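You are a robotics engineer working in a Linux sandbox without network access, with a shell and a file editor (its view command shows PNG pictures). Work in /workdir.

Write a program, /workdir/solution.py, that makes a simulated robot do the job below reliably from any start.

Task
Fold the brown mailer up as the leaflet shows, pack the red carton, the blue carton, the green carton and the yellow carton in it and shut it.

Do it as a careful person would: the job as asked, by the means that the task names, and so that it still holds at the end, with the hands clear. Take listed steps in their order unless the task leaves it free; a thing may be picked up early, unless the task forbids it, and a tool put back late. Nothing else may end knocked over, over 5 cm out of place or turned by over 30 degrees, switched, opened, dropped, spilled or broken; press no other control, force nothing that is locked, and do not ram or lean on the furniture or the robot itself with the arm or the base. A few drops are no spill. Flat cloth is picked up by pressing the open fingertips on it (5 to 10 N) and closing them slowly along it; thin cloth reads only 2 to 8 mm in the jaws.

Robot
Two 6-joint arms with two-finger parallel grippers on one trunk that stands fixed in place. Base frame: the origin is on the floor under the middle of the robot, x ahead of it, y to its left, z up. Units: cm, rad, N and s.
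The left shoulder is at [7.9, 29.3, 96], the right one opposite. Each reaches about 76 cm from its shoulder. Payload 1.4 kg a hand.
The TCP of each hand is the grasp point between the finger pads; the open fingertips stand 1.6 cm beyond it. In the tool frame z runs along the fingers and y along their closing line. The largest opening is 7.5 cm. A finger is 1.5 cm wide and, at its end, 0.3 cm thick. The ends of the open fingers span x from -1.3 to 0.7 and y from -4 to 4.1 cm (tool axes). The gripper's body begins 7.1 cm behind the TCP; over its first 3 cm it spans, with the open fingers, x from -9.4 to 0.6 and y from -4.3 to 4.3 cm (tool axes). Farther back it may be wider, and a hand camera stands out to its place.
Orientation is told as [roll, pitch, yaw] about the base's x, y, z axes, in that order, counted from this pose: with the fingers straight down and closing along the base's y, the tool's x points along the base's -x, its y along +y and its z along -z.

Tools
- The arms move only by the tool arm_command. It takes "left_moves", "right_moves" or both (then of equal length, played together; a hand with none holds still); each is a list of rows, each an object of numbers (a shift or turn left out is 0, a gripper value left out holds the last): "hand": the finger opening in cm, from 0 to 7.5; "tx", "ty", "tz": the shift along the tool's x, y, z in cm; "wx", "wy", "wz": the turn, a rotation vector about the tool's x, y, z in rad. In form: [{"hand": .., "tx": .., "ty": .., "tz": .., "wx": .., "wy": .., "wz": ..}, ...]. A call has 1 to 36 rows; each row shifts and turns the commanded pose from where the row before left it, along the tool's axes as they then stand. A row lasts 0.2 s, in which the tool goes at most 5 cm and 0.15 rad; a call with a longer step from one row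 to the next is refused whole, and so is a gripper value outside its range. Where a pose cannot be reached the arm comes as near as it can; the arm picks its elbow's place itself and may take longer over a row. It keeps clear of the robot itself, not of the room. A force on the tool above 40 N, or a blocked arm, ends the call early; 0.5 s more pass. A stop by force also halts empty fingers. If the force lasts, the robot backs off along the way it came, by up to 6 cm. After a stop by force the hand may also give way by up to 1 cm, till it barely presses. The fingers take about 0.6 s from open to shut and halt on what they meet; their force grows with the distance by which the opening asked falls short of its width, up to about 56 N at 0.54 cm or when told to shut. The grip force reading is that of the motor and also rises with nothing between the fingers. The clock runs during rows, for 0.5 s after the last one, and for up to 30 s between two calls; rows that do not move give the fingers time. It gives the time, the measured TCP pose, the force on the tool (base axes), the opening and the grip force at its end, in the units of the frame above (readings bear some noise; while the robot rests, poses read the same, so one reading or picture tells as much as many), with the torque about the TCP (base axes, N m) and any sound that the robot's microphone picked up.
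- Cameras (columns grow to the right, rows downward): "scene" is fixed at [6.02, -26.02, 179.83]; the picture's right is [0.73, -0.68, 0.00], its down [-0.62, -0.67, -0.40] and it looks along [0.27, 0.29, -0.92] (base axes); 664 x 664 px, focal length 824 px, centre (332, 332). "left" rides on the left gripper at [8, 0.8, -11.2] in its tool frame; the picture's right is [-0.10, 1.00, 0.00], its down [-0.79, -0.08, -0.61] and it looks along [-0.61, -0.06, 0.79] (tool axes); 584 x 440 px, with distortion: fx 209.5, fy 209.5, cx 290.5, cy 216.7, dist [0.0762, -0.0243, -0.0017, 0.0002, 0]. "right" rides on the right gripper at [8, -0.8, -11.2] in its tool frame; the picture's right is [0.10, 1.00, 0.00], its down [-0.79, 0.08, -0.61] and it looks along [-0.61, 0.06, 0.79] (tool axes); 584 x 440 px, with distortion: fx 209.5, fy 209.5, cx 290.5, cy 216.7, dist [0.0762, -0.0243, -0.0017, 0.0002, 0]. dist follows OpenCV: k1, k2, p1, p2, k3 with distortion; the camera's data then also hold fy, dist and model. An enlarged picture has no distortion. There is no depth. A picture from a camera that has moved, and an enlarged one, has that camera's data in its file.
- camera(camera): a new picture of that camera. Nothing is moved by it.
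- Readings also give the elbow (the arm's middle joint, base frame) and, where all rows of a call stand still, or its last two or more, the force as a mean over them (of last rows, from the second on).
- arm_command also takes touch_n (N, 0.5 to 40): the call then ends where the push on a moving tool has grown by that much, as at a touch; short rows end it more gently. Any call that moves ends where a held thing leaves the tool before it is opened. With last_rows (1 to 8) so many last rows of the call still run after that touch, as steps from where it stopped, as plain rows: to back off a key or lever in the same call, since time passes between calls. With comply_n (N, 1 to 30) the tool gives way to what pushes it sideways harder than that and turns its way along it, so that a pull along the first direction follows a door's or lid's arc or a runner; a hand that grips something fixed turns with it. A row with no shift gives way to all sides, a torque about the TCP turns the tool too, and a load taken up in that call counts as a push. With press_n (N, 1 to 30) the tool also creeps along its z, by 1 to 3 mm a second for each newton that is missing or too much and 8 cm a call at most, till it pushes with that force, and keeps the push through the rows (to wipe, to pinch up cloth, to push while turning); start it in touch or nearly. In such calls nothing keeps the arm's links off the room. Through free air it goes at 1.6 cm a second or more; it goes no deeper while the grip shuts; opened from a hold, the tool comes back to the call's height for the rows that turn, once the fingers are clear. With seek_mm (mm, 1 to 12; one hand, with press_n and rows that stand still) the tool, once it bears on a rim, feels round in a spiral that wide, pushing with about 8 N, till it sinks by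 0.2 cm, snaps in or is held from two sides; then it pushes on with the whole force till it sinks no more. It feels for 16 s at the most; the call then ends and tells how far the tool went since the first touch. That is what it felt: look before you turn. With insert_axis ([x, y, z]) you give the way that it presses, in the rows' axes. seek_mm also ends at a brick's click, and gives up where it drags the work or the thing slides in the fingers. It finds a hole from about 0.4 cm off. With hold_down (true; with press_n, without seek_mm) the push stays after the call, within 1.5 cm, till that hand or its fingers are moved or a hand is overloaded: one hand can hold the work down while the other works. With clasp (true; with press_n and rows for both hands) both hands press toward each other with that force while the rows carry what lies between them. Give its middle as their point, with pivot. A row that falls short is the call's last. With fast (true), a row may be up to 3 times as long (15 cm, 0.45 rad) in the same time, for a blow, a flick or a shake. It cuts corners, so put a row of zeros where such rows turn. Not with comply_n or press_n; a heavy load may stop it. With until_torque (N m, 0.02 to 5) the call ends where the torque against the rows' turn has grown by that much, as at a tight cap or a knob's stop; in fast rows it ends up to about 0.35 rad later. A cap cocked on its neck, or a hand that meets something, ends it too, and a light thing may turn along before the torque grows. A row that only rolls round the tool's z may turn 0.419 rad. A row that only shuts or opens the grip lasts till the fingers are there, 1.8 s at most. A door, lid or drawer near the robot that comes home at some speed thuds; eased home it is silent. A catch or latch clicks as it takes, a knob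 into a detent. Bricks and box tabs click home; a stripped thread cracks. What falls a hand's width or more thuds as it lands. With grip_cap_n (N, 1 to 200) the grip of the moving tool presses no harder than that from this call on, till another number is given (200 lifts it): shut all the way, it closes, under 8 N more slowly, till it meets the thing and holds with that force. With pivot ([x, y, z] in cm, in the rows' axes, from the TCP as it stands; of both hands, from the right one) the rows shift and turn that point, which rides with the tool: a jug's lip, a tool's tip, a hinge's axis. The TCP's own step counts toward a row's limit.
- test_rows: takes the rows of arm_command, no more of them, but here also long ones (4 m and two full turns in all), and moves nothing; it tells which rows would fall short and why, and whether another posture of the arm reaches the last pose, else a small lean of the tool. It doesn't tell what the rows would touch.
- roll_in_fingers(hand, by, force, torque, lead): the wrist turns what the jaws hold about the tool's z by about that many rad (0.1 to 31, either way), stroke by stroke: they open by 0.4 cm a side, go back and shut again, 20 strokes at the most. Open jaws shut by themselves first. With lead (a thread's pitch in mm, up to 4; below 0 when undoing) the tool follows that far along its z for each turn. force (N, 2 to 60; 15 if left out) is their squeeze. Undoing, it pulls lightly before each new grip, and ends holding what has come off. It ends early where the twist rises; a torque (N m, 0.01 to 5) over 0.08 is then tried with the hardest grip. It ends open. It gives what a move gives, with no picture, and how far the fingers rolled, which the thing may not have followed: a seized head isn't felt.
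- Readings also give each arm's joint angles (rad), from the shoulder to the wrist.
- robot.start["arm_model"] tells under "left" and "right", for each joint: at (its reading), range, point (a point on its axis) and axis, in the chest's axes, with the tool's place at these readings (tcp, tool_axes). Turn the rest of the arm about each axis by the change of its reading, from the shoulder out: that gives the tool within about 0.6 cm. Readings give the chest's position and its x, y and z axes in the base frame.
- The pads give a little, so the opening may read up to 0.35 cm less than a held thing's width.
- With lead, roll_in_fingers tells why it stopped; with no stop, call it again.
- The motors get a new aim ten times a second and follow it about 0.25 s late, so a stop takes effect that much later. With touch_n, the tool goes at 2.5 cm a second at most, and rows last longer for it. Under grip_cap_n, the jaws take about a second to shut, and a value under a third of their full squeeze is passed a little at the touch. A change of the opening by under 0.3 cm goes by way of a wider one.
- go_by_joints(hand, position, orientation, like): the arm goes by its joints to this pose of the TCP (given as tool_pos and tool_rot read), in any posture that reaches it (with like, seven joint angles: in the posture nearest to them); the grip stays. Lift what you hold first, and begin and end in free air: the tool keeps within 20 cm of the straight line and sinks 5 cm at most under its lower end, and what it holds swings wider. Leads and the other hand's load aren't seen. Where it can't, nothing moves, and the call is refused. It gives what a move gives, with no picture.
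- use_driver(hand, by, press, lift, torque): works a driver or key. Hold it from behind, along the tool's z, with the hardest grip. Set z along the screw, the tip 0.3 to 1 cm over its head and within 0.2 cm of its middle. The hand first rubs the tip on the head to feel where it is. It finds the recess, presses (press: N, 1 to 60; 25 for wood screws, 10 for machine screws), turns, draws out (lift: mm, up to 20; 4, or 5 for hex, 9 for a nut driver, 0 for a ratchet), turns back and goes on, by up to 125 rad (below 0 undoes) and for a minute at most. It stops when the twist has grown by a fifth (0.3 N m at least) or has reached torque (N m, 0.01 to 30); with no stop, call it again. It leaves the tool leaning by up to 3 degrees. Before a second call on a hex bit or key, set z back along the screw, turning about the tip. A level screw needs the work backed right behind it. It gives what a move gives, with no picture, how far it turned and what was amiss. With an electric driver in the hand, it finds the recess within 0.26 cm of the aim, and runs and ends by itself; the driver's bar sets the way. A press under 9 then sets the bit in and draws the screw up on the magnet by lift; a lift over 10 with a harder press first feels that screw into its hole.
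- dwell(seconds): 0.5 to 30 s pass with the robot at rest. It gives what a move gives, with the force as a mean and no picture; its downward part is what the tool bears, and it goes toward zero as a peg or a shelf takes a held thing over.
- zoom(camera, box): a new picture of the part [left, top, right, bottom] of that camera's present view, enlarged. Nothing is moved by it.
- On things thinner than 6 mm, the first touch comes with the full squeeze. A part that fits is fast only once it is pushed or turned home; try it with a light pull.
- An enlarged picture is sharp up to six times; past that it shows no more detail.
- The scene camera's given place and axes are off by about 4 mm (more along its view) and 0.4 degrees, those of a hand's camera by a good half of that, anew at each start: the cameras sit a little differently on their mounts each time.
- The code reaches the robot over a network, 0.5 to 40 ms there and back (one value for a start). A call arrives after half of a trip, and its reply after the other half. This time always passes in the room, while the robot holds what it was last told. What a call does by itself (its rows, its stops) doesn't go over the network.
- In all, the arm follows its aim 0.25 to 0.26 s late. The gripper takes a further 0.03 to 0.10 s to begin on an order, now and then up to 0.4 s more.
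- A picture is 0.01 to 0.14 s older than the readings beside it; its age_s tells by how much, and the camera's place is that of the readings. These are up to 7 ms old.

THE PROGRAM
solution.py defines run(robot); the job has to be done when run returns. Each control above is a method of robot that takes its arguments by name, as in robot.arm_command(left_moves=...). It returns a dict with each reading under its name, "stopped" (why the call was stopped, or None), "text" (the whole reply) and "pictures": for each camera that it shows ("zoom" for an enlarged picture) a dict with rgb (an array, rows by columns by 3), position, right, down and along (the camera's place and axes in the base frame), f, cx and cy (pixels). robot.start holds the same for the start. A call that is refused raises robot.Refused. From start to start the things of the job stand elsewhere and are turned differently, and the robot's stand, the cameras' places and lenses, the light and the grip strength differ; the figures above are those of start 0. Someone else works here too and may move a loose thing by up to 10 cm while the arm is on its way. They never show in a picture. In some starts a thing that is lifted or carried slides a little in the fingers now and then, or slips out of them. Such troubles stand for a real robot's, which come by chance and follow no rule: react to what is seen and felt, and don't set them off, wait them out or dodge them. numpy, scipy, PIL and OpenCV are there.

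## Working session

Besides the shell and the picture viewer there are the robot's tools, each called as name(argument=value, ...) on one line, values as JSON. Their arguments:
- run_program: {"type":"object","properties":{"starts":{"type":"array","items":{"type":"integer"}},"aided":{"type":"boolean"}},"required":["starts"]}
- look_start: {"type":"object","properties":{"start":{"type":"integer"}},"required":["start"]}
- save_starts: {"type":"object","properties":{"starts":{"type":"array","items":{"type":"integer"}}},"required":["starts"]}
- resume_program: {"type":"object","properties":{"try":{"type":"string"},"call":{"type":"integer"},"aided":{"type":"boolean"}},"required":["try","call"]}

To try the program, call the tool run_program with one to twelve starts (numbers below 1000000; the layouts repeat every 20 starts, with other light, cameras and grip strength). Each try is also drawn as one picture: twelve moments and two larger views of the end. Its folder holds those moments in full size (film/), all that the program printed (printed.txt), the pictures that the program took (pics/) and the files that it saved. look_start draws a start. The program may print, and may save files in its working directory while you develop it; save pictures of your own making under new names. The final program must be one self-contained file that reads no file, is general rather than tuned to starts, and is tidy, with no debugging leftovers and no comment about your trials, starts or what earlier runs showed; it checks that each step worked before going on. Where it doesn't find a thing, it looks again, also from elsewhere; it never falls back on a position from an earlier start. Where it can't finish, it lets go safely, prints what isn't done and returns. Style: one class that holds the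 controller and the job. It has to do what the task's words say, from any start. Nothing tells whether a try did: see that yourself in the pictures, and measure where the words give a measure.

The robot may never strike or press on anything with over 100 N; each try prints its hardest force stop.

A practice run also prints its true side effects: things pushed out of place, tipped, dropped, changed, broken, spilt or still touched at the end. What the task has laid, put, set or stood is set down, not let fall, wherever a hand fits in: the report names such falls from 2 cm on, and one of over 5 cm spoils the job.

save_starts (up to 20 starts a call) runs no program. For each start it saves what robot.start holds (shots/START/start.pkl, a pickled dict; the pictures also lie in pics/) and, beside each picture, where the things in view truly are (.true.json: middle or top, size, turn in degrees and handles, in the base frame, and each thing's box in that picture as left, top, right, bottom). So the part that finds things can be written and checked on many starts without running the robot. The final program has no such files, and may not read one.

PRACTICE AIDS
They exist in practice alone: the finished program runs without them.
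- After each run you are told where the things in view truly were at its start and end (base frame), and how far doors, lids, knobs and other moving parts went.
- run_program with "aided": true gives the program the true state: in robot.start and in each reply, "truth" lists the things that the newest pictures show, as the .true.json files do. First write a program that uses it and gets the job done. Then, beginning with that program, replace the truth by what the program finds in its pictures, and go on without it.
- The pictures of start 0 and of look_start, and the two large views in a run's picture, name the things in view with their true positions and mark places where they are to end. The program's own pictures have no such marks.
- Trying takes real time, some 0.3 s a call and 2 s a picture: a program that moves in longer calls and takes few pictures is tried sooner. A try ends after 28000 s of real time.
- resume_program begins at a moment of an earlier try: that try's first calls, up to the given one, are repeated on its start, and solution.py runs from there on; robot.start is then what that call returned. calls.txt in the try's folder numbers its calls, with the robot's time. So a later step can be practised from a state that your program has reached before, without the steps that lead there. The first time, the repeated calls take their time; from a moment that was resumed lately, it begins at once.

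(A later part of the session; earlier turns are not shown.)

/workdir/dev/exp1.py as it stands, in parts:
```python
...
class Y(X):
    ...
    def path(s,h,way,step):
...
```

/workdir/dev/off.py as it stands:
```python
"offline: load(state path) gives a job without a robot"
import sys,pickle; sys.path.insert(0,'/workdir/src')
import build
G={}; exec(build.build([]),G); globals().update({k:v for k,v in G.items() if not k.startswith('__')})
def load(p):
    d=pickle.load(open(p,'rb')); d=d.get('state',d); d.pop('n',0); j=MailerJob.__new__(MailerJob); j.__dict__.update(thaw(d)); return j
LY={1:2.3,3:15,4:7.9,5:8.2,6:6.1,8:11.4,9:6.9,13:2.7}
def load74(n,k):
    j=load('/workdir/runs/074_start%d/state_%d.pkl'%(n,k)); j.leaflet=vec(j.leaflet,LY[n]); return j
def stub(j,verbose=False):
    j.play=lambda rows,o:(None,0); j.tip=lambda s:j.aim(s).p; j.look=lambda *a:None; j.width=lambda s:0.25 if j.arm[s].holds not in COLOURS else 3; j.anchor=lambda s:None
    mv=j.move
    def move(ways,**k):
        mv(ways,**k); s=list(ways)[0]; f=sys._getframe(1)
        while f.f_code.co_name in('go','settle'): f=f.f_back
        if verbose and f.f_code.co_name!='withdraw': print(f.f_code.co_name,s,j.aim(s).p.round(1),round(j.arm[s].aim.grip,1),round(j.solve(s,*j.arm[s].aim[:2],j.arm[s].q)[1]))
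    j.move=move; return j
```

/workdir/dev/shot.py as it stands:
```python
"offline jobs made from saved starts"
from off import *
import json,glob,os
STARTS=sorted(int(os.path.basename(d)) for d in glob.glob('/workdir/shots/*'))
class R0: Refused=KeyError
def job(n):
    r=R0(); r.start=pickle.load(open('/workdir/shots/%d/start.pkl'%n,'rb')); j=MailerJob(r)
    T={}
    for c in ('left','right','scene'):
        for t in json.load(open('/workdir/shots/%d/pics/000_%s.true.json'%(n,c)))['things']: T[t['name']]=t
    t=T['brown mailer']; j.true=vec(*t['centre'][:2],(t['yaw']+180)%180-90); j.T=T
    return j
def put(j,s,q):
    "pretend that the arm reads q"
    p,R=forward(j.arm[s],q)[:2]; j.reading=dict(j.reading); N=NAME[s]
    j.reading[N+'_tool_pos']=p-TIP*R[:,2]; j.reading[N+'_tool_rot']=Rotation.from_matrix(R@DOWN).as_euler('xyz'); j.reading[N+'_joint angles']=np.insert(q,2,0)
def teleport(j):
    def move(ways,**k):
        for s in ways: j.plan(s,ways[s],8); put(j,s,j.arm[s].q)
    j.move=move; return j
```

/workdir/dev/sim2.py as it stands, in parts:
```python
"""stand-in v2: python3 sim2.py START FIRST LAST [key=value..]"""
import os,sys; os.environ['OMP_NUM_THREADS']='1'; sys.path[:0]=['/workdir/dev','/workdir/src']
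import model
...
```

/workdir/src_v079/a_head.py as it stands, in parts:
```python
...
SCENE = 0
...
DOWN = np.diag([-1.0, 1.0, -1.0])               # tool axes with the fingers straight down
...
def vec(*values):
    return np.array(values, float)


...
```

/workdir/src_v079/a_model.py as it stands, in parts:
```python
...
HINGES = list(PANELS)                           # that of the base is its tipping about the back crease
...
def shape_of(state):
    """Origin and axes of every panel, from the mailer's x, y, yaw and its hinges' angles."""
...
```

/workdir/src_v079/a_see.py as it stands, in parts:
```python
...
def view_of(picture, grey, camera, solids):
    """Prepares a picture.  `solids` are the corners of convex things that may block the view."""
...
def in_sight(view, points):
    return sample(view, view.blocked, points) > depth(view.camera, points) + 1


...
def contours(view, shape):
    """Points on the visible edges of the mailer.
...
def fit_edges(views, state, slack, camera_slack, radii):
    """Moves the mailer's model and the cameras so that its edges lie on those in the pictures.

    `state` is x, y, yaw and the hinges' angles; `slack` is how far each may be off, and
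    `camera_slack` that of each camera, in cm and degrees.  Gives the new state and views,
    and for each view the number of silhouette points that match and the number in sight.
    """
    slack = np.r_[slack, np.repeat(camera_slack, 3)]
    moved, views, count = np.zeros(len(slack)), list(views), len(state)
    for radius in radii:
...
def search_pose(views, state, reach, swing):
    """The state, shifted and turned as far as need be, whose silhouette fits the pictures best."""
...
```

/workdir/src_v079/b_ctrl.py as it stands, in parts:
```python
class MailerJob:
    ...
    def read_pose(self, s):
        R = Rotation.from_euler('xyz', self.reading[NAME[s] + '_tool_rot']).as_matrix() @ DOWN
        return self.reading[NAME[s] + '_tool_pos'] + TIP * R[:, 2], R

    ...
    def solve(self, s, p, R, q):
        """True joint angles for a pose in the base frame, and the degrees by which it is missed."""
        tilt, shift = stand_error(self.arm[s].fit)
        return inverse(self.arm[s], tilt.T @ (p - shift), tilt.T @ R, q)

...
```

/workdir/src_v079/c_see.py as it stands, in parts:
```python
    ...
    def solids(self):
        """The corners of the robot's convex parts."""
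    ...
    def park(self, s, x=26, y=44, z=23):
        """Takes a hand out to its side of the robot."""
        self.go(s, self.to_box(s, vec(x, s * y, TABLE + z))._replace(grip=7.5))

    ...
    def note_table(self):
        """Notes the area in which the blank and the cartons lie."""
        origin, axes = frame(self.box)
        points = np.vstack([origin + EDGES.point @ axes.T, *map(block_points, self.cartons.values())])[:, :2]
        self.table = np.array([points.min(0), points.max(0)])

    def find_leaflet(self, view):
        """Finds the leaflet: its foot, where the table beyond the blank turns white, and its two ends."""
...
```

View /tmp/m.png

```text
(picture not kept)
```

```bash
cd /workdir; cat src/d_fold.py src/e_pack.py
```

```text
    # ------------------------------------------------------------------ holding the mailer

    def press_down(self, s, u, v):
        """Holds the mailer by pressing a part of it on the table."""
        R, p = stance(inward=8), vec(u, v, CARD)
        if self.arm[s].holds == 'base' and np.linalg.norm(self.aim(s).p - p) < 1.2:
            return
        self.withdraw(s)
        self.approach(s, Way(p + 11 * Z + 2 * V, R, 0), Way(p + 3.5 * Z, R))
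        self.go(s, Way(p), Way(force=-23 * Z), step=0.6)
        self.arm[s].holds = 'base'

    def pinch(self, s, part):
        """Shuts the fingers and checks that card is between them."""
        self.arm[s].holds = part
        self.go(s, Way(grip=0), wait=0.6, grip_cap_n=200)
        if not 0.12 < self.width(s) < 0.8:
            raise InterruptedError(f'the fingers missed the {part}')

    def carry(self, s, pose):
        """Slides the pinched mailer to a pose."""
        way = self.aim(s)
        self.box = np.array(pose)
        self.go(s, way, step=0.8, carrying=True)

    def hold_front(self, s):
        """Holds the mailer in its place by its upright front wall."""
        if self.arm[s].holds == 'front' and self.width(s) > 0.12:
            return
        self.free_hands()
        R, hinge = stance(-90, 3, 42), vec(-HALF_U, 2.5, CARD / 2)
        p = arc(hinge, -U, Z, 3.5, self.fold['front'])
        self.approach(s, Way(vec(-6, 14, 12), stance(-70, inward=35), 4), Way(p + 4 * Z, R))
        self.go(s, Way(p), step=1.5)
        self.pinch(s, 'front')
        self.carry(s, self.work)
        self.go(s, Way(force=-12 * Z))
        self.look()

    def lid_grip(self, back, lid, out=0.0):
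        """The pinch on the side of the lid, or `out` cm short of it, with the back wall and the lid at these angles."""
        R = stance(-90, inward=70)
        way = swung(Way(vec(HALF_U, 6.2, 8) - out * R[:, 2], R), BACK_HINGE + WALL * Z, turn(y=-lid))
        return swung(way, BACK_HINGE, turn(y=90 - back))

    def take_lid(self, s):
        """Pinches the upright lid from the side, just above its hinge."""
        angles = self.fold['back'], self.fold['lid']
        self.approach(s, self.lid_grip(*angles, 11)._replace(grip=5))
        self.go(s, self.lid_grip(*angles), step=2)
        self.pinch(s, 'lid')

    def clear_of_leaflet(self, s):
        """The work place, turned away as far as it takes for a wrist to pass between the mailer and the leaflet."""
        return self.work + max(self.work[0] + 24 - self.leaflet[0], 0) * vec(-0.4, 0, 2 * s)

    def hold_lid(self, s, force, place):
        """Holds the mailer at a place by its upright lid, pressed down with some force."""
        if self.arm[s].holds == 'lid' and self.width(s) > 0.12 and self.fold['base'] < 8:
            return
        self.free_hands()
        self.take_lid(s)
        self.carry(s, place)
        self.go(s, Way(force=-force * Z))
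        self.look()

    def free_hands(self):
        """Takes both hands off the mailer, and looks how it lies then."""
        busy = any(self.arm[s].way_out for s in SIDES)
        for s in self.leaving_order():
            self.withdraw(s)
        if busy:
            self.look()

    # ------------------------------------------------------------------ back and front walls

    def pry_ear(self, s, push):
        """Lifts a back ear off the table by the friction of a fingertip pushed against its edge."""
        def at(radius, angle):
            return arc(vec(7.3, EAR_V + 0.25, 0), V, Z, radius, angle)
        self.approach(s, Way(at(EAR + 0.8, 0) + 6 * Z, stance(), 0))
        self.go(s, Way(at(EAR + 0.7, 0) + Z), step=2)
        self.go(s, Way(at(EAR + 0.5, 0)), Way(force=-4.5 * Z), step=0.4)
        self.move({s: [Way(at(EAR, 0), force=vec(0, -min(push, 8), -4.5))],
                   -s: [Way(force=vec(0, -0.35 * push, -24))]}, step=0.4, wait=0.4)
        self.go(s, *[Way(at(EAR, a), force=-np.interp(a, [27, 42], [push, 3.2]) * V)
                     for a in (7, 15, 22, 28, 35, 42)], step=0.35, wait=1)
        self.move({s: [Way(at(EAR + 1, 0) + 3.7 * Z, force=0 * Z)], -s: [Way(force=-23 * Z)]}, step=1)

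    def lift_back(self, s, attempt):
        """Starts the back wall's crease by its ear, and draws the blank to its first place by it."""
        ear = ('back ear', s)
        self.press_down(-s, 6.5 if self.fold['back'] < 6 or self.fold[ear] < 10 else 3.5, 5)
        if self.fold[ear] < 10:
            return self.pry_ear(s, 10.5 + min(attempt, 4) / 2 if self.fold[ear] < 5 else 6)

        def lower_finger(p, R, grip):
            return Way(p - R[:, 1] * grip / 2, R, grip)

        def raised(angle):
            return swung(pinch, BACK_HINGE, turn(y=-angle))
        flat, start = stance(inward=30), max(self.fold['back'], 0)
        pinch = Way(arc(vec(7, EAR_V, CARD / 2), V, Z, 1.5, 60), stance(ahead=-15, inward=30))
        pinch = pinch._replace(R=stance(ahead=self.strain(s, pinch) - 15 - start / 2, inward=30))
        self.go(-s, Way(force=-10 * Z))
        self.approach(s, lower_finger(vec(7, 14.8, 5), flat, 4))
        self.go(s, lower_finger(vec(7, 13.8, 0.35), flat, 4), step=1.5)
        self.go(s, lower_finger(vec(7, 12, 0.35), flat, 4),
                *[lower_finger(*raised(start)[:2], grip) for grip in (4, 3, 2, 1, 0)], step=0.8)
        self.pinch(s, 'ear')
        self.withdraw(-s)
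        self.go(s, *map(raised, np.linspace(start + 10, 68, 6)), step=0.6, wait=4, carrying=True)
        self.go(s, *map(raised, (57, 46, 36)), step=0.8, carrying=True)
        self.fold.update({'back': 32, ear: 55})
        self.box = self.box + vec(0, -1.4, 7) * s
        self.look()
        p, R, _, _ = self.aim(s)
        self.arm[s].way_out = [Way(p - 7 * R[:, 2])]
        self.carry(s, self.first_place(self.work))
        self.fold.update({'back': 29, ear: 32})

    def flatten_ear(self, s):
        """Presses a back ear outward, so that it does not prop the back wall up."""
        ear, back = ('back ear', s), self.fold['back']
        self.press_down(-s, 0, 16.8)
        hinge, inside = arc(BACK_HINGE + EAR_V * V, U, Z, 2.2, back), arc(0, Z, -U, 1, back)
        ways = [Way(arc(hinge, V, inside, 3.6, a)) for a in np.linspace(self.fold[ear] + 35, 0, 4)]
        self.approach(s, Way(ways[0].p + 5 * Z, stance(ahead=back / 2), 0))
        self.go(s, *ways, Way(force=-1.5 * inside), step=1, wait=2)
        self.arm[s].way_out = [Way(ways[-1].p + vec(-2, 4, 5))]
        self.withdraw(s)
        self.fold[ear] = 20

    def crease(self, s, wall, touch, angle):
        """Presses a wall down to an angle, as hard as it takes, and keeps it there while the crease sets.

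        `touch` gives the fingertip's waypoint for a distance from the hinge and an angle.
        """
        end, force, held, reached = END[wall], 5, 0, 137
        for _ in range(13):
            goal = min(reached + 4, angle)
            way = touch(4.6, goal)
            self.go(s, way._replace(force=vec(-end * (0.8 + 0.15 * force), 0, -force)), step=1, wait=1)
            u, _, z = arc(0, end * U, Z, 4.6, goal) + self.tip(s) - way.p
            reached = np.degrees(np.arctan2(z, end * u))
            force = np.clip(force + np.interp(angle - reached, [-3, 0, 4.5], [-9, 0, 7]), 0, 30)
            held += reached > angle - 2
            if held == 4:
                break

    def fold_back(self, s, angle):
        """Folds the back wall far over, so that it springs back to upright."""
        def touch(radius, angle, force=0.0, v=-3, inward=8, ahead=-6):
            normal = arc(0, Z, -U, 1, angle)
            p = arc(BACK_HINGE + v * V, U, Z, radius, angle) + 0.6 * U - CARD / 2 * normal
            return Way(p, stance(0, ahead, inward), 0, force * normal)
        for side in SIDES:
            if self.fold['back ear', side] > 36:
                self.withdraw(side)
                self.flatten_ear(side)
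        self.press_down(-s, 0, 16.8)
        self.look()
        start = self.fold['back'] + 0.7 * self.fold['lid'] - 13
        self.approach(s, touch(17, start + 20, 0, 18, 50, 25), touch(17, start, 0, 13, 50, 28))
        self.go(s, touch(17, start, 0, 5.2, 50, 28), step=2.5)
        self.go(s, *[touch(17, a, 0, 5.2 - a / 60, 50, (110 - a) / 3.3) for a in np.linspace(start, 86, 5)[1:]], step=1.5)
        self.arm[s].way_out = [Way(vec(11, 5, 11), stance(inward=25)), Way(vec(10, 19, 13))]
        self.go(s, touch(16, 88, 0, 2, 35, -3), touch(11, 90, 0, -2, 28, -4), step=1.5)
        crank = [touch(9.5, 95, 1, -3, 24, -4), touch(9, 102, 1.8, -3, 18, -3), touch(9, 112, 2, -3, 12, -3),
                 touch(8.5, 122, 2.2), touch(7, 131, 2.5), touch(4.9, 137, 4)]
        self.go(s, *crank, step=1)
        self.crease(s, 'back', touch, angle)
        self.go(s, *[way._replace(force=0 * Z) for way in crank[::-1]], touch(10, 82, 0, 0, 22, 0), step=1.2)
        self.fold.update({'back': 86, ('back ear', LEFT): -25, ('back ear', RIGHT): -25})

    def lift_front(self, s):
        """Starts the front wall's crease.  The other hand tips the mailer back, so that it can be pinched."""
        def grip(slope, angle, out=0):
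            hinge = arc(BACK_HINGE + 3.5 * V, -U, Z, 2 * HALF_U, slope)
            R = stance(-90, 90 - max(angle, 52), 20)
            return Way(arc(hinge, -U, Z, 3.2, angle) - out * R[:, 2], R)
        self.hold_lid(-s, 0, self.clear_of_leaflet(-s))
        self.go(-s, *[self.lid_grip(angle, self.fold['lid']) for angle in (76, 64, 52)], step=0.8, carrying=True)
        self.arm[-s].way_out = [self.lid_grip(52, self.fold['lid'], 11)]
        self.fold.update({'base': 20, 'back': 75})
        self.look()
        slope = self.fold['base']
        start = slope + self.fold['front']
        self.approach(s, Way(vec(-8, 15, 15), stance(-60, 20, 25), 7), grip(slope, start, 4.5))
        self.go(s, grip(slope, start), step=1.2)
        self.pinch(s, 'front')
        self.withdraw(-s)
        self.go(s, grip(slope, 52), grip(slope / 2, 65), grip(7, 77), grip(4, 90), grip(2, 102),
                step=0.8, wait=2.5, carrying=True)
        self.go(s, grip(1, 85), grip(0, 70), grip(0, 58), step=0.9, carrying=True)
        self.arm[s].way_out = [grip(0, 60, 5), Way(vec(-8, 15, 13), stance(-60, 15, 25))]
        self.fold.update({'front': 52, 'base': 0})
        self.carry(s, self.work)

    def fold_front(self, s, angle):
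        """Folds the front wall far over, so that it springs back to upright."""
        def touch(radius, angle, force=0.0):
            normal = arc(0, Z, U, 1, angle)
            p = arc(vec(-HALF_U, -3.5, CARD / 2), -U, Z, radius, angle) - 0.25 * U - CARD / 2 * normal + 0.2 * Z
            return Way(p, stance(-90, np.interp(angle, [55, 100], [20, 10]), 20), 0, force * normal)
        self.press_down(-s, 0, 16.8)
        self.look()
        rest = self.fold['front']
        start = touch(4.6, rest - 20)
        self.approach(s, Way(vec(-8, 14, 13), stance(-60, 15, 25), 0), Way(start.p + vec(0, 2, 6), start.R))
        self.go(s, start, step=2)
        self.go(s, *[touch(4.5, a, min((a - rest) / 12, 3.8)) for a in np.linspace(rest, 135, 5)], step=0.9)
        self.fold['front'] = 133
        self.look()
        self.crease(s, 'front', touch, angle)
        self.go(s, *[touch(4.6, a) for a in (135, 110, 85, 65)], step=1.2)
        self.fold.update({'front': 86, ('front ear', LEFT): -25, ('front ear', RIGHT): -25})

    # ------------------------------------------------------------------ ears and side walls

    def fold_ear(self, s, wall, angle):
        """Pushes an ear round its hinge with the shut fingers."""
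        end, ear = END[wall], (wall + ' ear', s)
        if wall == 'front':
            self.hold_front(-s)
        else:
            self.hold_lid(-s, 5, self.clear_of_leaflet(s))
        up = arc(0, end * U, Z, 1, self.fold[wall])
        inside = np.cross(up, end * V)
        hinge = vec(end * HALF_U, EAR_V, CARD / 2) + 1.9 * up

        def touch(a):
            p = arc(hinge, V, inside, 3.4, a) - arc(0, inside, -V, 0.5, a)
            if wall == 'front':
                return Way(p, stance(-90, inward=35), 0)
            return Way(p, turn(z=np.interp(a, [-30, 20, 120], [-8, 10, 55])) @ stance(inward=47), 0)

        def push(a):
            return touch(a)._replace(force=arc(0, inside, -V, 1.3, a))
        first = min(self.fold[ear], 60)
        start = touch(max(first - 25, -65))
        self.approach(s, Way(start.p + vec(0, 5, 6), start.R, 0))
        self.go(s, Way(start.p + vec(end, 2.5, 1.5)), start, step=2)
        self.go(s, *map(push, np.linspace(first, angle, 8)), step=1, wait=3)
        self.go(s, touch(110)._replace(force=0 * Z), touch(80), touch(50), step=1.5)
        self.arm[s].way_out = [Way(touch(50).p + vec(0, 4, 5), touch(50).R)]
        self.fold[ear] = 75

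    def square_back(self, s):
        """Sets the back wall upright and the lid in line with it, so that a side flap clears both ear and wing."""
        lid = self.fold['lid']
        self.take_lid(s)
        self.go(s, self.lid_grip(90, lid), self.lid_grip(90, -18 * (lid > 0)), step=0.6, wait=2, carrying=True)
        self.go(s, self.lid_grip(89, 0), step=0.6, carrying=True)
        self.arm[s].way_out = [self.lid_grip(89, 0, 11)]
        self.withdraw(s)
        self.fold.update({'back': 88, 'lid': 0})
        self.look()

    def raise_flap(self, s):
        """Creases a side flap upward.  The other hand lifts the mailer for the fingers to get under it."""
        self.hold_front(-s)
        held = self.aim(-s)
        self.approach(s, Way(vec(FLAP_U, 24, 6), stance(inward=48), 0))
        self.go(-s, Way(force=0 * Z), swung(Way(held.p + 3 * Z, held.R), HALF_V * V, turn(x=-2.5)), step=1)
        self.go(s, Way(vec(FLAP_U, 22.5, 0.7)), Way(vec(FLAP_U, 19, 0.7)), step=1.2)
        self.go(-s, held, Way(force=-12 * Z), step=1)
        self.go(s, *[on_flap(a, a, 1.4) for a in (20, 40, 60, 78, 98)], step=1, wait=2)
        self.go(s, *[on_flap(a, a, 0) for a in (80, 60, 40)], step=1.5)
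        self.arm[s].way_out = [Way(vec(FLAP_U, 22, 10))]
        self.fold.update({('outer', s): 48, ('front ear', s): 87, ('back ear', s): 85})

    def roll_wall(self, s):
        """Rolls the end of a raised side flap over the ears and down into the box."""
        def straddle(wall, end, force):
            inner = on_flap(wall, end, force)
            outer = arc(vec(FLAP_U, HALF_V, CARD / 2), V, Z, np.interp(end - wall, [55, 105, 165], [4.85, 3, 1.8]), wall)
            clear = np.interp(end - wall, [55, 80], [1.3, 0.33])
            return pads(inner.p, outer - arc(0, Z, -V, clear, wall), R[:, 2], inner.force * Z)
        for _ in range(2):
            if not 85 < self.fold['back'] < 91.5 - 0.45 * self.fold['lid']:
                self.square_back(s)
        R, rest, curl = stance(ahead=24), self.fold['outer', s], self.fold['top', s] + self.fold['inner', s]
        if curl < 60:
            start = on_flap(rest - 10, rest + curl - 10, 0)
            self.approach(s, start._replace(p=start.p + vec(0, 6, 3)))
            self.go(s, *[on_flap(a, a + curl, 1.4) for a in np.linspace(rest - 10, 95, 4)], step=1)
            self.go(s, on_flap(90, max(120, 95 + curl), 2.3), step=0.7)
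        else:
            start = straddle(rest - 8, rest + curl - 25, 0)
            self.approach(s, start._replace(p=start.p - 7 * start.R[:, 2]))
            self.go(s, start, *[straddle(a, a + curl - 12, 0) for a in np.linspace(rest, 90, 4)], step=1)
        for end in (145, 170, 195, 210, 225, 240, 250):
            if end > 80 + curl:
                self.go(s, straddle(90, end, 2.5), step=0.4)

    def seat_tab(self, s):
        """Squeezes a rolled wall, which brings its tab to the slot, and draws the pinch down until the tab clicks."""
        R, self.locking = stance(ahead=24), s
        for lift in (0.1, 0.3, 0.3):
            self.go(s, Way(vec(FLAP_U, 8.5, self.tip(s)[2] + lift), R, 0, 0 * Z), step=0.3, wait=0.8)
            if self.width(s) < 1.1:
                break
        for squeeze in (13, 7, 19):
            if s not in self.latched and self.width(s) < 1.1:
                self.go(s, Way(force=0 * Z), Way(grip=1.4), wait=0.4)
                self.go(s, Way(vec(FLAP_U, 8.5, 2)), Way(grip=0), step=0.3, wait=0.8, grip_cap_n=squeeze)
            for part in (1, 1.5, 1.8):
                if s not in self.latched and self.tip(s)[2] > 1.1:
                    self.go(s, Way(force=-min(part * squeeze, 30) * Z), wait=0.6)
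        self.go(s, Way(force=0 * Z))
        self.go(s, Way(grip=3), wait=0.4, grip_cap_n=200)
        self.fold.update({('outer', s): 90, ('top', s): 80, ('inner', s): 99,
                          ('front ear', s): 90, ('back ear', s): 90})

    def lock_side(self, s):
        """Rolls a side wall, unless that is done, and locks it."""
        self.hold_front(-s)
        ways = [Way(vec(-4, 18, 14), stance(ahead=24), 4), Way(vec(-4.6, 8.2, 10), stance(ahead=24))]
        if self.fold['top', s] + self.fold['inner', s] < 155:
            self.roll_wall(s)
        else:
            self.approach(s, *ways)
            self.go(s, Way(vec(FLAP_U, 8, 2.2)), step=1.2)
        self.seat_tab(s)
        self.arm[s].way_out = ways[::-1]

    # ------------------------------------------------------------------ cartons

    def obstacles(self, but):
        """Blocks that a hand must keep out of: robot, leaflet, mailer and all cartons but one."""
        x, y = self.leaflet
        blocks = [BEAM] + [Block(vec(x + 10 + z / 4, y, 0), vec(20, LEAFLET + 1, z + 5)) for z in range(0, 30, 5)]
        blocks += [carton for colour, carton in self.cartons.items() if colour != but]
        if self.fold['back'] > 45:
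            lid = self.box + (HALF_U - 0.4) * vec(cos(self.box[2]), sin(self.box[2]), 0)
            blocks += [Block(self.box, vec(11.5, 19, 6.3)), Block(lid, vec(2.5, 25.5, 15)), Block(lid, vec(3.5, 16, 21))]
        return blocks

    def room(self, s, way, colour):
        """How far a hand at a waypoint, with its load and its wrist's motor, is from everything but one carton."""
        p, R, grip, _ = self.to_base(s, way)
        load = corners(0, vec(CARTON[0], grip, CARTON[2]) / 2 * (self.arm[s].holds in COLOURS))
        motor = corners(R @ vec(-4.4, 0, -19) + 6.2 * unit(U - R[0, 2] * R[:, 2]), 2.5)
        points = p + np.r_[hand_points(grip) @ R.T, load @ R.T, motor]
        return min(gap(points, block) for block in self.obstacles(colour))

    def route(self, s, start, goal, colour):
        """Waypoints that take a hand to a goal, round the side of the mailer if need be, and the room they leave."""
        def room(ways):
            return min(self.room(s, between(a, b, part), colour)
                       for a, b in zip([start] + ways, ways) for part in (0.2, 0.4, 0.6, 0.8, 1))
        routes = [[goal]] + [[way._replace(p=vec(way.p[0], max(way.p[1], v), way.p[2])) for way in (start, goal)] + [goal]
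                             for v in (17, 20, 23, 26)]
        return max(((ways, min(room(ways), 0.8)) for ways in routes), key=lambda pair: pair[1])

    def can_reach(self, s, way, colour, strain):
        """Whether a hand gets to a waypoint at a carton without winding up its wrist, touching or straining."""
        x, y, _ = self.to_base(s, way).R[:, 1]
        return (-165 < np.degrees(np.arctan2(-s * x, y)) < 80 and self.room(s, way, colour) > 0.3
                and self.strain(s, way) < strain
                and self.route(s, self.lookout(s), way._replace(p=way.p + 5 * Z), colour)[1] > 0)

    def grasp(self, s, colour, carton, packing):
        """The best grasp by which a hand can take a carton, if there is one.  Only some will do for packing."""
        middle = self.to_box(s, frame(carton.pose)[0]).p + max(carton.size[2] - 1.15, 0.8) * Z
        yaw = s * (carton.pose[2] - self.box[2])
        if packing:
            choices = product((0,), (0,), (20, 12, 28, 35), (0, 180))
        else:
            choices = product((0, 15, -15), (0, 12, -12, 24, -24), (15, 30, 0, 40, 46, -15), (0, 180, 90, 270))
        for roll, skew, lean, side in choices:
            across = carton.size[0 if side % 180 else 1]
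            if across > 6 and (roll or abs(skew) > 15):
                continue
            R = turn(z=yaw + side + skew) @ stance(0, lean, roll)
            for grip in (min(across + 2.6, 7.5), across + 1.2):
                way = Way(middle + abs(sin(roll)) * Z, R, grip)
                if self.can_reach(s, way, colour, 2 if packing else 5):
                    return way
        return None

    def pick(self, s, colour, grasp):
        """Grasps a carton where the hand's own camera shows it, and lifts it a little."""
        if grasp.p[1] < 0:
            self.park(-s)
        self.approach(s, *self.route(s, self.lookout(s), grasp._replace(p=grasp.p + 5 * Z), colour)[0])
        self.go(s, Way(), wait=0.6)
        misfit, seen = self.see_carton(s, colour, self.cartons[colour])
        if misfit < 0.2:
            moved = seen.pose - self.cartons[colour].pose
            if np.linalg.norm(moved[:2]) > (3 if colour == self.confirmed else 1.8) or abs(sin(moved[2])) > 0.2:
                raise InterruptedError(f'the {colour} carton is not where it was')
            grasp = grasp._replace(p=self.to_box(s, frame(seen.pose)[0]).p + grasp.p[2] * Z)
        elif colour != self.confirmed:
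            raise InterruptedError(f'the hand does not see the {colour} carton clearly')
        self.go(s, Way(grasp.p + 2.5 * Z), grasp, step=1.3)
        self.go(s, Way(grip=0), wait=0.8, grip_cap_n=25)
        if self.width(s) < 1.5:
            raise InterruptedError(f'the fingers missed the {colour} carton')
        self.arm[s].holds = colour
        lifted = Way(grasp.p + 3 * Z, grasp.R, self.width(s))
        self.go(s, Way(lifted.p), step=1.2, carrying=True)
        return lifted

    def bring(self, s, colour, start, goal, *onward):
        """Carries a carton low over the table to a goal, and on through further waypoints."""
        if goal.p[1] < 0:
            self.park(-s)
        ways = *self.route(s, start, goal._replace(grip=start.grip), colour)[0], *onward
        self.go(s, *[Way(way.p, way.R) for way in ways], step=2.5, carrying=True)

    def put_down(self, s, way):
        """Sets the held carton down, on whatever it meets first, and opens the fingers a little."""
        with suppress(InterruptedError):
            self.go(s, Way(way.p, way.R), step=0.5, carrying=True, touch_n=20)
        self.go(s, Way(grip=min(self.width(s) + 0.85, 7.5)), wait=0.4, grip_cap_n=200)
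        self.arm[s].holds, self.arm[s].trail = None, []

    def shift_carton(self, colour, spots):
        """Moves a carton to the first of some spots where it can be picked up well for packing."""
        carton = self.cartons[colour]
        for s in self.hands_for(colour):
            grasp = self.grasp(s, colour, carton, False)
            for spot, spin in product(spots if grasp else (), (0, -30, 30, -60, 60, -90, 90)):
                there = Block(vec(*spot, carton.pose[2] + s * spin), carton.size)
                place = Way(self.to_box(s, frame(there.pose)[0]).p + (grasp.p[2] + 0.1) * Z,
                            turn(z=spin) @ grasp.R, grasp.grip)
                if (min(gap(block_points(there), block) for block in self.obstacles(colour)) > 1
                        and self.can_reach(s, place, colour, 3) and self.grasp(s, colour, there, True)):
                    self.bring(s, colour, self.pick(s, colour, grasp), place._replace(p=place.p + 3 * Z))
                    self.arm[s].way_out = [Way(place.p + 7 * Z)]
                    self.put_down(s, place)
                    self.cartons[colour] = there
                    return True
        return False

    def hands_for(self, colour):
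        """Both hands, the one on a carton's side of the mailer first."""
        return SIDES if self.to_box(LEFT, frame(self.cartons[colour].pose)[0]).p[1] > 0 else SIDES[::-1]

    def first_place(self, work):
        """Where the back wall is raised: short of the work place, and askew, if the leaflet leaves the hand no room."""
        x = np.clip(self.leaflet[0] - 27.5, 32, work[0])
        return vec(x, work[1], np.copysign(4 * max(x + 27.5 - self.leaflet[0], 0), self.box[2]))

    def in_the_way(self, block, work):
        """Whether the blank would meet a block on its way to a work place, or the hands there."""
        points = block_points(block)
        first = self.first_place(work)
        poses = (self.box + first) / 2, first, (first + work) / 2, work
        blocks = [Block(pose, size) for pose in poses for size in (vec(10.6, 41.2, 3), vec(19, 26.5, 3))]
        by_ear = self.to_base(self.lead, Way(vec(8.2, 14.4, 0))).p
        blocks += [Block(work, vec(7, 45, 3)), Block(vec(*by_ear[:2], self.box[2]), vec(5.5, 4, 3))]
        return min(gap(points, other) for other in blocks) < 0.5

    def choose_work_place(self):
        """Picks where to fold: well on the table, square to the robot and, if possible, clear of the cartons."""
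        nearest = max(37.0, self.box[0] - 4.5)
        places = [vec(min(x, self.leaflet[0] - 19), y, 0) for x in (nearest, nearest + 1.5)
                  for y in np.linspace(self.table[0, 1] + 17.5, self.table[1, 1] - 17.5, 15)]
        self.work = min(places, key=lambda place: place[0] + 0.05 * place[1] ** 2 + 0.1 * abs(place[1] - self.box[1])
                        + 4 * sum(self.in_the_way(carton, place) for carton in self.cartons.values()))

    def clear_away(self, colour):
        """Moves a carton out of the work place, to the nearest free spot."""
        carton, (origin, axes) = self.cartons[colour], frame(self.box)
        blank = [(origin + panel.outline @ axes.T)[:, :2].astype('f4') for panel in PANELS.values()]
        spots = [vec(x, y) for x, y in product(*[np.arange(low + 2.5, high - 2.4, 1.0) for low, high in self.table.T])
                 if max(cv2.pointPolygonTest(outline, (x, y), True) for outline in blank) < -4
                 and not self.in_the_way(Block(vec(x, y, 0), vec(7.5, 7.5, 2)), self.work)]
        return self.shift_carton(colour, sorted(spots, key=lambda spot: np.linalg.norm(spot - carton.pose[:2]))[:60])

    def is_packed(self, carton):
        u, v, _ = self.to_box(LEFT, frame(carton.pose)[0]).p
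        return abs(u) < 4.8 and abs(v) < 7.5

    def pack(self, colour):
        """Puts a carton in the next free quarter of the box, if it lies well for that."""
        carton = self.cartons[colour]
        for s in self.hands_for(colour):
            grasp = self.grasp(s, colour, carton, True)
            if grasp:
                break
        else:
            return False
        slots = [(2.2, 3.65, 16), (-1.8, 3.65, 2), (2.2, -3.65, 16), (-1.8, -3.65, 2)]
        for other in filter(self.is_packed, self.cartons.values()):
            taken = self.to_box(s, frame(other.pose)[0]).p[:2]
            slots.remove(min(slots, key=lambda slot: np.linalg.norm((taken - slot[:2]) * (1, 2))))
        u, v, ahead = slots[0]
        lean = np.degrees(np.arccos(-grasp.R[2, 2]))
        level, R, low = stance(-90, 0, lean), stance(-90, ahead, lean), grasp.p[2]
        beside, over = Way(vec(-1.5, 15.5, low + 7.3), level), Way(vec(min(u, -0.3), v, low + 7.3), R)
        self.bring(s, colour, self.pick(s, colour, grasp), Way(vec(-1.5, 16.5, low + 3), level), beside, over)
        self.arm[s].way_out = [Way(vec(u, v, low) + 4 * turn(y=-ahead) @ Z), over, beside]
        self.settle(s, Way(vec(u - 0.03 * ahead, v, low + 2.9)), step=1.2, carrying=True)
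        self.put_down(s, Way(vec(u, v, low + CARD + 0.35), R))
        self.cartons[colour] = Block(vec(*self.to_base(s, Way(vec(u, v, 0))).p[:2], self.box[2] + 90), carton.size)
        return True

    def fetch(self, colour):
        """Brings a carton beside the box, if it can be reached."""
        s = self.hands_for(colour)[0]
        return self.shift_carton(colour, [self.to_base(s, Way(vec(u, v, 0))).p[:2]
                                          for v in (16, 18) for u in (0, -3, 3, 12)])

    def make_way(self, colours):
        """Slides the box as little as it takes for a hand to reach one of some cartons."""
        def clearance(place):
            return min(gap(block_points(self.cartons[colour]), Block(place, vec(11, 18.5, 3))) for colour in colours)

        def helps(place):
            trial = copy(self)
            trial.box = place
            return (self.table[0, 1] + 13 < place[1] < self.table[1, 1] - 13
                    and place[0] > max(self.table[0, 0] + 7, 30)
                    and min(clearance(place), clearance((self.box + place) / 2)) > min(clearance(self.box), 0.5)
                    and any(trial.grasp(s, colour, self.cartons[colour], False) for s in SIDES for colour in colours))
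        shifts = sorted(product((-6, -3, 0, 3), (-8, -4, 0, 4, 8), (0,)), key=np.linalg.norm)[1:]
        self.work = next(filter(helps, self.box * (U + V) + shifts), None)
        if self.work is None:
            raise RuntimeError(f'the {colours[0]} carton cannot be reached')
        self.hold_front(self.near_hand())
        self.free_hands()
        self.find_cartons()
```

```bash
cd /workdir; cat > /tmp/o2.py <<'E'
import sys; sys.path.insert(0,'/workdir/dev')
from shot import *
P=[]
for n in STARTS:
    j=job(n)
    for s in SIDES: P.append(j.read_pose(s)[0]*[1,s,1]-[0,0,74])
P=np.array(P); print(np.percentile(P,[0,2,10,50,90,98,100],axis=0).round(0)); print(P[P[:,1]>50].round(0).tolist())
for n in (3,52,124,143,144,149,157,80,99):
    j=teleport(job(n)); pic=j.robot.start['pictures']['scene']; st=np.r_[j.true,np.zeros(len(HINGES))]
    s=int(np.sign(j.scene.p[1])); j.park(-s); out=[]
    v=view_of(pic,j.grey[SCENE],j.scene,[]); pts,_,_,sil=contours(v,shape_of(st)); pts=pts[sil]
    for spot in product((12,20,28,36,44),(20,32,44,56,66),(15,23,35,50)):
        q,miss=j.solve(s,vec(spot[0],s*spot[1],74+spot[2]),DOWN,vec(0.3, 0.5, 1.6, 0.8, 1.57, 0)); put(j,s,q)
        v=view_of(pic,j.grey[SCENE],j.scene,j.solids()); out.append((int(in_sight(v,pts).sum()),spot,round(miss)))
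    out.sort(reverse=True); print(n,out[:5],'| y<=56:',[o for o in out if o[1][1]<=56 and o[2]<25][:4])
E
time python3 /tmp/o2.py
```

```text
[[21.  2. 19.]
 [23.  6. 19.]
 [26. 12. 20.]
 [31. 28. 20.]
 [36. 52. 25.]
 [38. 57. 27.]
 [39. 60. 27.]]
[[27.0, 58.0, 20.0], [31.0, 54.0, 20.0], [34.0, 50.0, 20.0], [29.0, 56.0, 19.0], [32.0, 53.0, 20.0], [27.0, 58.0, 20.0], [32.0, 53.0, 20.0], [22.0, 50.0, 26.0], [22.0, 50.0, 24.0], [32.0, 53.0, 20.0], [27.0, 58.0, 20.0], [24.0, 60.0, 20.0], [33.0, 52.0, 20.0], [27.0, 58.0, 20.0], [34.0, 50.0, 20.0], [32.0, 53.0, 20.0], [33.0, 52.0, 20.0], [29.0, 56.0, 20.0], [32.0, 53.0, 20.0], [32.0, 53.0, 20.0], [32.0, 53.0, 20.0], [29.0, 56.0, 19.0], [32.0, 53.0, 20.0], [33.0, 52.0, 20.0], [21.0, 51.0, 27.0], [30.0, 56.0, 20.0], [33.0, 52.0, 20.0], [32.0, 53.0, 20.0], [33.0, 52.0, 20.0], [22.0, 50.0, 24.0], [34.0, 50.0, 20.0], [29.0, 56.0, 19.0], [33.0, 52.0, 20.0], [32.0, 53.0, 19.0], [27.0, 58.0, 20.0], [34.0, 50.0, 20.0], [32.0, 53.0, 19.0], [33.0, 52.0, 20.0], [21.0, 51.0, 26.0]]
3 [(227, (44, 66, 50), 66), (227, (44, 56, 50), 60), (227, (44, 44, 50), 89), (227, (44, 44, 35), 26), (227, (44, 32, 50), 73)] | y<=56: [(227, (44, 20, 23), 5), (227, (36, 32, 35), 22), (227, (36, 20, 35), 22), (227, (36, 20, 23), 0)]
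52 [(166, (44, 66, 35), 41), (166, (44, 66, 23), 24), (166, (44, 66, 15), 16), (166, (44, 56, 35), 50), (166, (44, 56, 23), 21)] | y<=56: [(166, (44, 56, 23), 21), (166, (44, 44, 23), 6), (166, (44, 44, 15), 0), (166, (36, 56, 23), 4)]
124 [(193, (44, 66, 23), 25), (193, (44, 66, 15), 16), (193, (44, 56, 23), 21), (193, (44, 56, 15), 26), (193, (36, 66, 23), 19)] | y<=56: [(193, (44, 56, 23), 21), (193, (36, 56, 15), 0), (186, (36, 56, 23), 5), (172, (44, 44, 15), 0)]
143 [(183, (12, 32, 50), 76), (182, (20, 32, 50), 121), (181, (20, 44, 50), 61), (181, (20, 20, 50), 69), (181, (12, 44, 50), 112)] | y<=56: [(163, (28, 20, 35), 24), (155, (36, 32, 35), 22), (154, (36, 20, 35), 22), (151, (12, 20, 15), 0)]
144 [(222, (44, 66, 50), 66), (222, (44, 56, 50), 60), (222, (44, 44, 50), 89), (222, (44, 44, 35), 26), (222, (44, 32, 50), 73)] | y<=56: [(222, (44, 20, 23), 5), (222, (36, 44, 35), 22), (222, (36, 32, 35), 22), (222, (36, 20, 35), 22)]
149 [(226, (36, 20, 50), 51), (226, (28, 20, 50), 55), (226, (20, 20, 50), 68), (226, (12, 32, 50), 76), (226, (12, 32, 35), 63)] | y<=56: [(202, (36, 20, 35), 22), (196, (28, 20, 35), 24), (172, (12, 20, 23), 4), (168, (12, 56, 15), 0)]
157 [(209, (36, 20, 50), 51), (209, (28, 32, 50), 57), (209, (28, 20, 50), 55), (209, (20, 32, 50), 121), (209, (20, 20, 50), 66)] | y<=56: [(201, (36, 20, 35), 22), (186, (28, 20, 35), 24), (168, (12, 20, 23), 5), (161, (20, 20, 23), 0)]
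80 [(155, (44, 66, 50), 66), (155, (44, 66, 35), 41), (155, (44, 56, 50), 60), (155, (44, 56, 35), 50), (155, (44, 44, 50), 89)] | y<=56: [(155, (44, 44, 23), 6), (155, (44, 32, 23), 4), (155, (44, 32, 15), 0), (155, (44, 20, 23), 5)]
99 [(210, (44, 66, 50), 66), (210, (44, 66, 35), 41), (210, (44, 66, 23), 24), (210, (44, 56, 50), 60), (210, (44, 56, 35), 50)] | y<=56: [(210, (44, 56, 23), 21), (210, (44, 44, 23), 6), (210, (44, 44, 15), 0), (210, (44, 32, 23), 4)]
real	0m31.716s
user	0m28.339s
sys	0m2.364s
```

```bash
cd /workdir; cat dev/ed.py; cat > /tmp/o3.py <<'E'
import sys; sys.path.insert(0,'/workdir/dev')
from shot import *
from collections import defaultdict
res=defaultdict(list)
for n in STARTS:
    j=job(n); pic=j.robot.start['pictures']['scene']; flat=np.zeros(len(HINGES))
    view=view_of(pic,j.grey[SCENE],j.scene,j.solids())
    state = search_pose([view], np.r_[34, 0, 0, flat], 24, 50)
    state, (view,), ((matched, seen),) = fit_edges([view], state, np.r_[30, 30, 90, flat], (.5,.5), (2, 1.4, 1, 0.6, 0.4, 0.4))
    j.box=state[:3]; j.note_table(); j.find_leaflet(view); e=j.box-j.true
    if matched<=max(.88*seen,70) or np.abs(e*[1,1,.5]).max()>1.5: print('BLANK',n,matched,seen,e.round(1))
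    res[n%20].append((n,j.leaflet-e[:2]))
for k in sorted(res):
    m=np.median([l for n,l in res[k]],0); print(k,m.round(1),[(n,(l-m).round(1).tolist()) for n,l in res[k] if np.abs((l-m)*[1,.6]).max()>.8])
E
time python3 /tmp/o3.py
```

```text
def ed(f,*pairs):
    f='/workdir/src/'+f+'.py'; s=open(f).read()
    for a,b in zip(pairs[::2],pairs[1::2]):
        assert a in s,('missing',a); s=s.replace(a,b)
    open(f,'w').write(s)
def fn(f,name,new):
    "replace a whole function/method"
    import re
    f='/workdir/src/'+f+'.py'; s=open(f).read(); m=re.search(r'^( *)def '+name+r'\(',s,re.M); ind=len(m.group(1))
    e=re.search(r'\n\n+(?= {0,%d}\S|\Z)'%ind,s[m.start():]); end=m.start()+e.start() if e else len(s)
    open(f,'w').write(s[:m.start()]+new.strip('\n')+s[end:] if new else s[:m.start()]+s[m.start()+e.end():])
BLANK 7 205 205 [-1.6  0.7  0.1]
BLANK 60 65 65 [ 0.2 -0.1 -0.3]
BLANK 116 221 225 [-1.5 -0.7  0.3]
BLANK 138 225 225 [-2.   0.1 -0.3]
0 [55.4  2.6] []
1 [70.5  2.3] []
2 [70.3 -2.3] []
3 [60.3 14.6] []
4 [60.4  7.9] []
5 [60.4  7.7] []
6 [60.2  6.1] [(6, [-2.2, -1.0])]
7 [60.5 -5.9] [(27, [-0.0, -17.0]), (67, [0.2, -5.5])]
8 [59.7 11.9] [(108, [0.2, 6.0])]
9 [65.5  7.9] [(149, [0.0, 5.0])]
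10 [70.4  6.8] [(10, [0.7, -1.5])]
11 [70.4  1.8] []
12 [60.3  7.7] [(52, [0.2, 16.5])]
13 [55.3  2.2] []
14 [64.5  1.8] []
15 [65.5  7.5] []
16 [65.4 -7.6] []
17 [59.7 -5.6] [(137, [-4.5, 6.0])]
18 [59.7 -9.8] []
19 [60.4 -7.1] []
real	3m16.921s
user	2m46.382s
sys	0m21.854s
```

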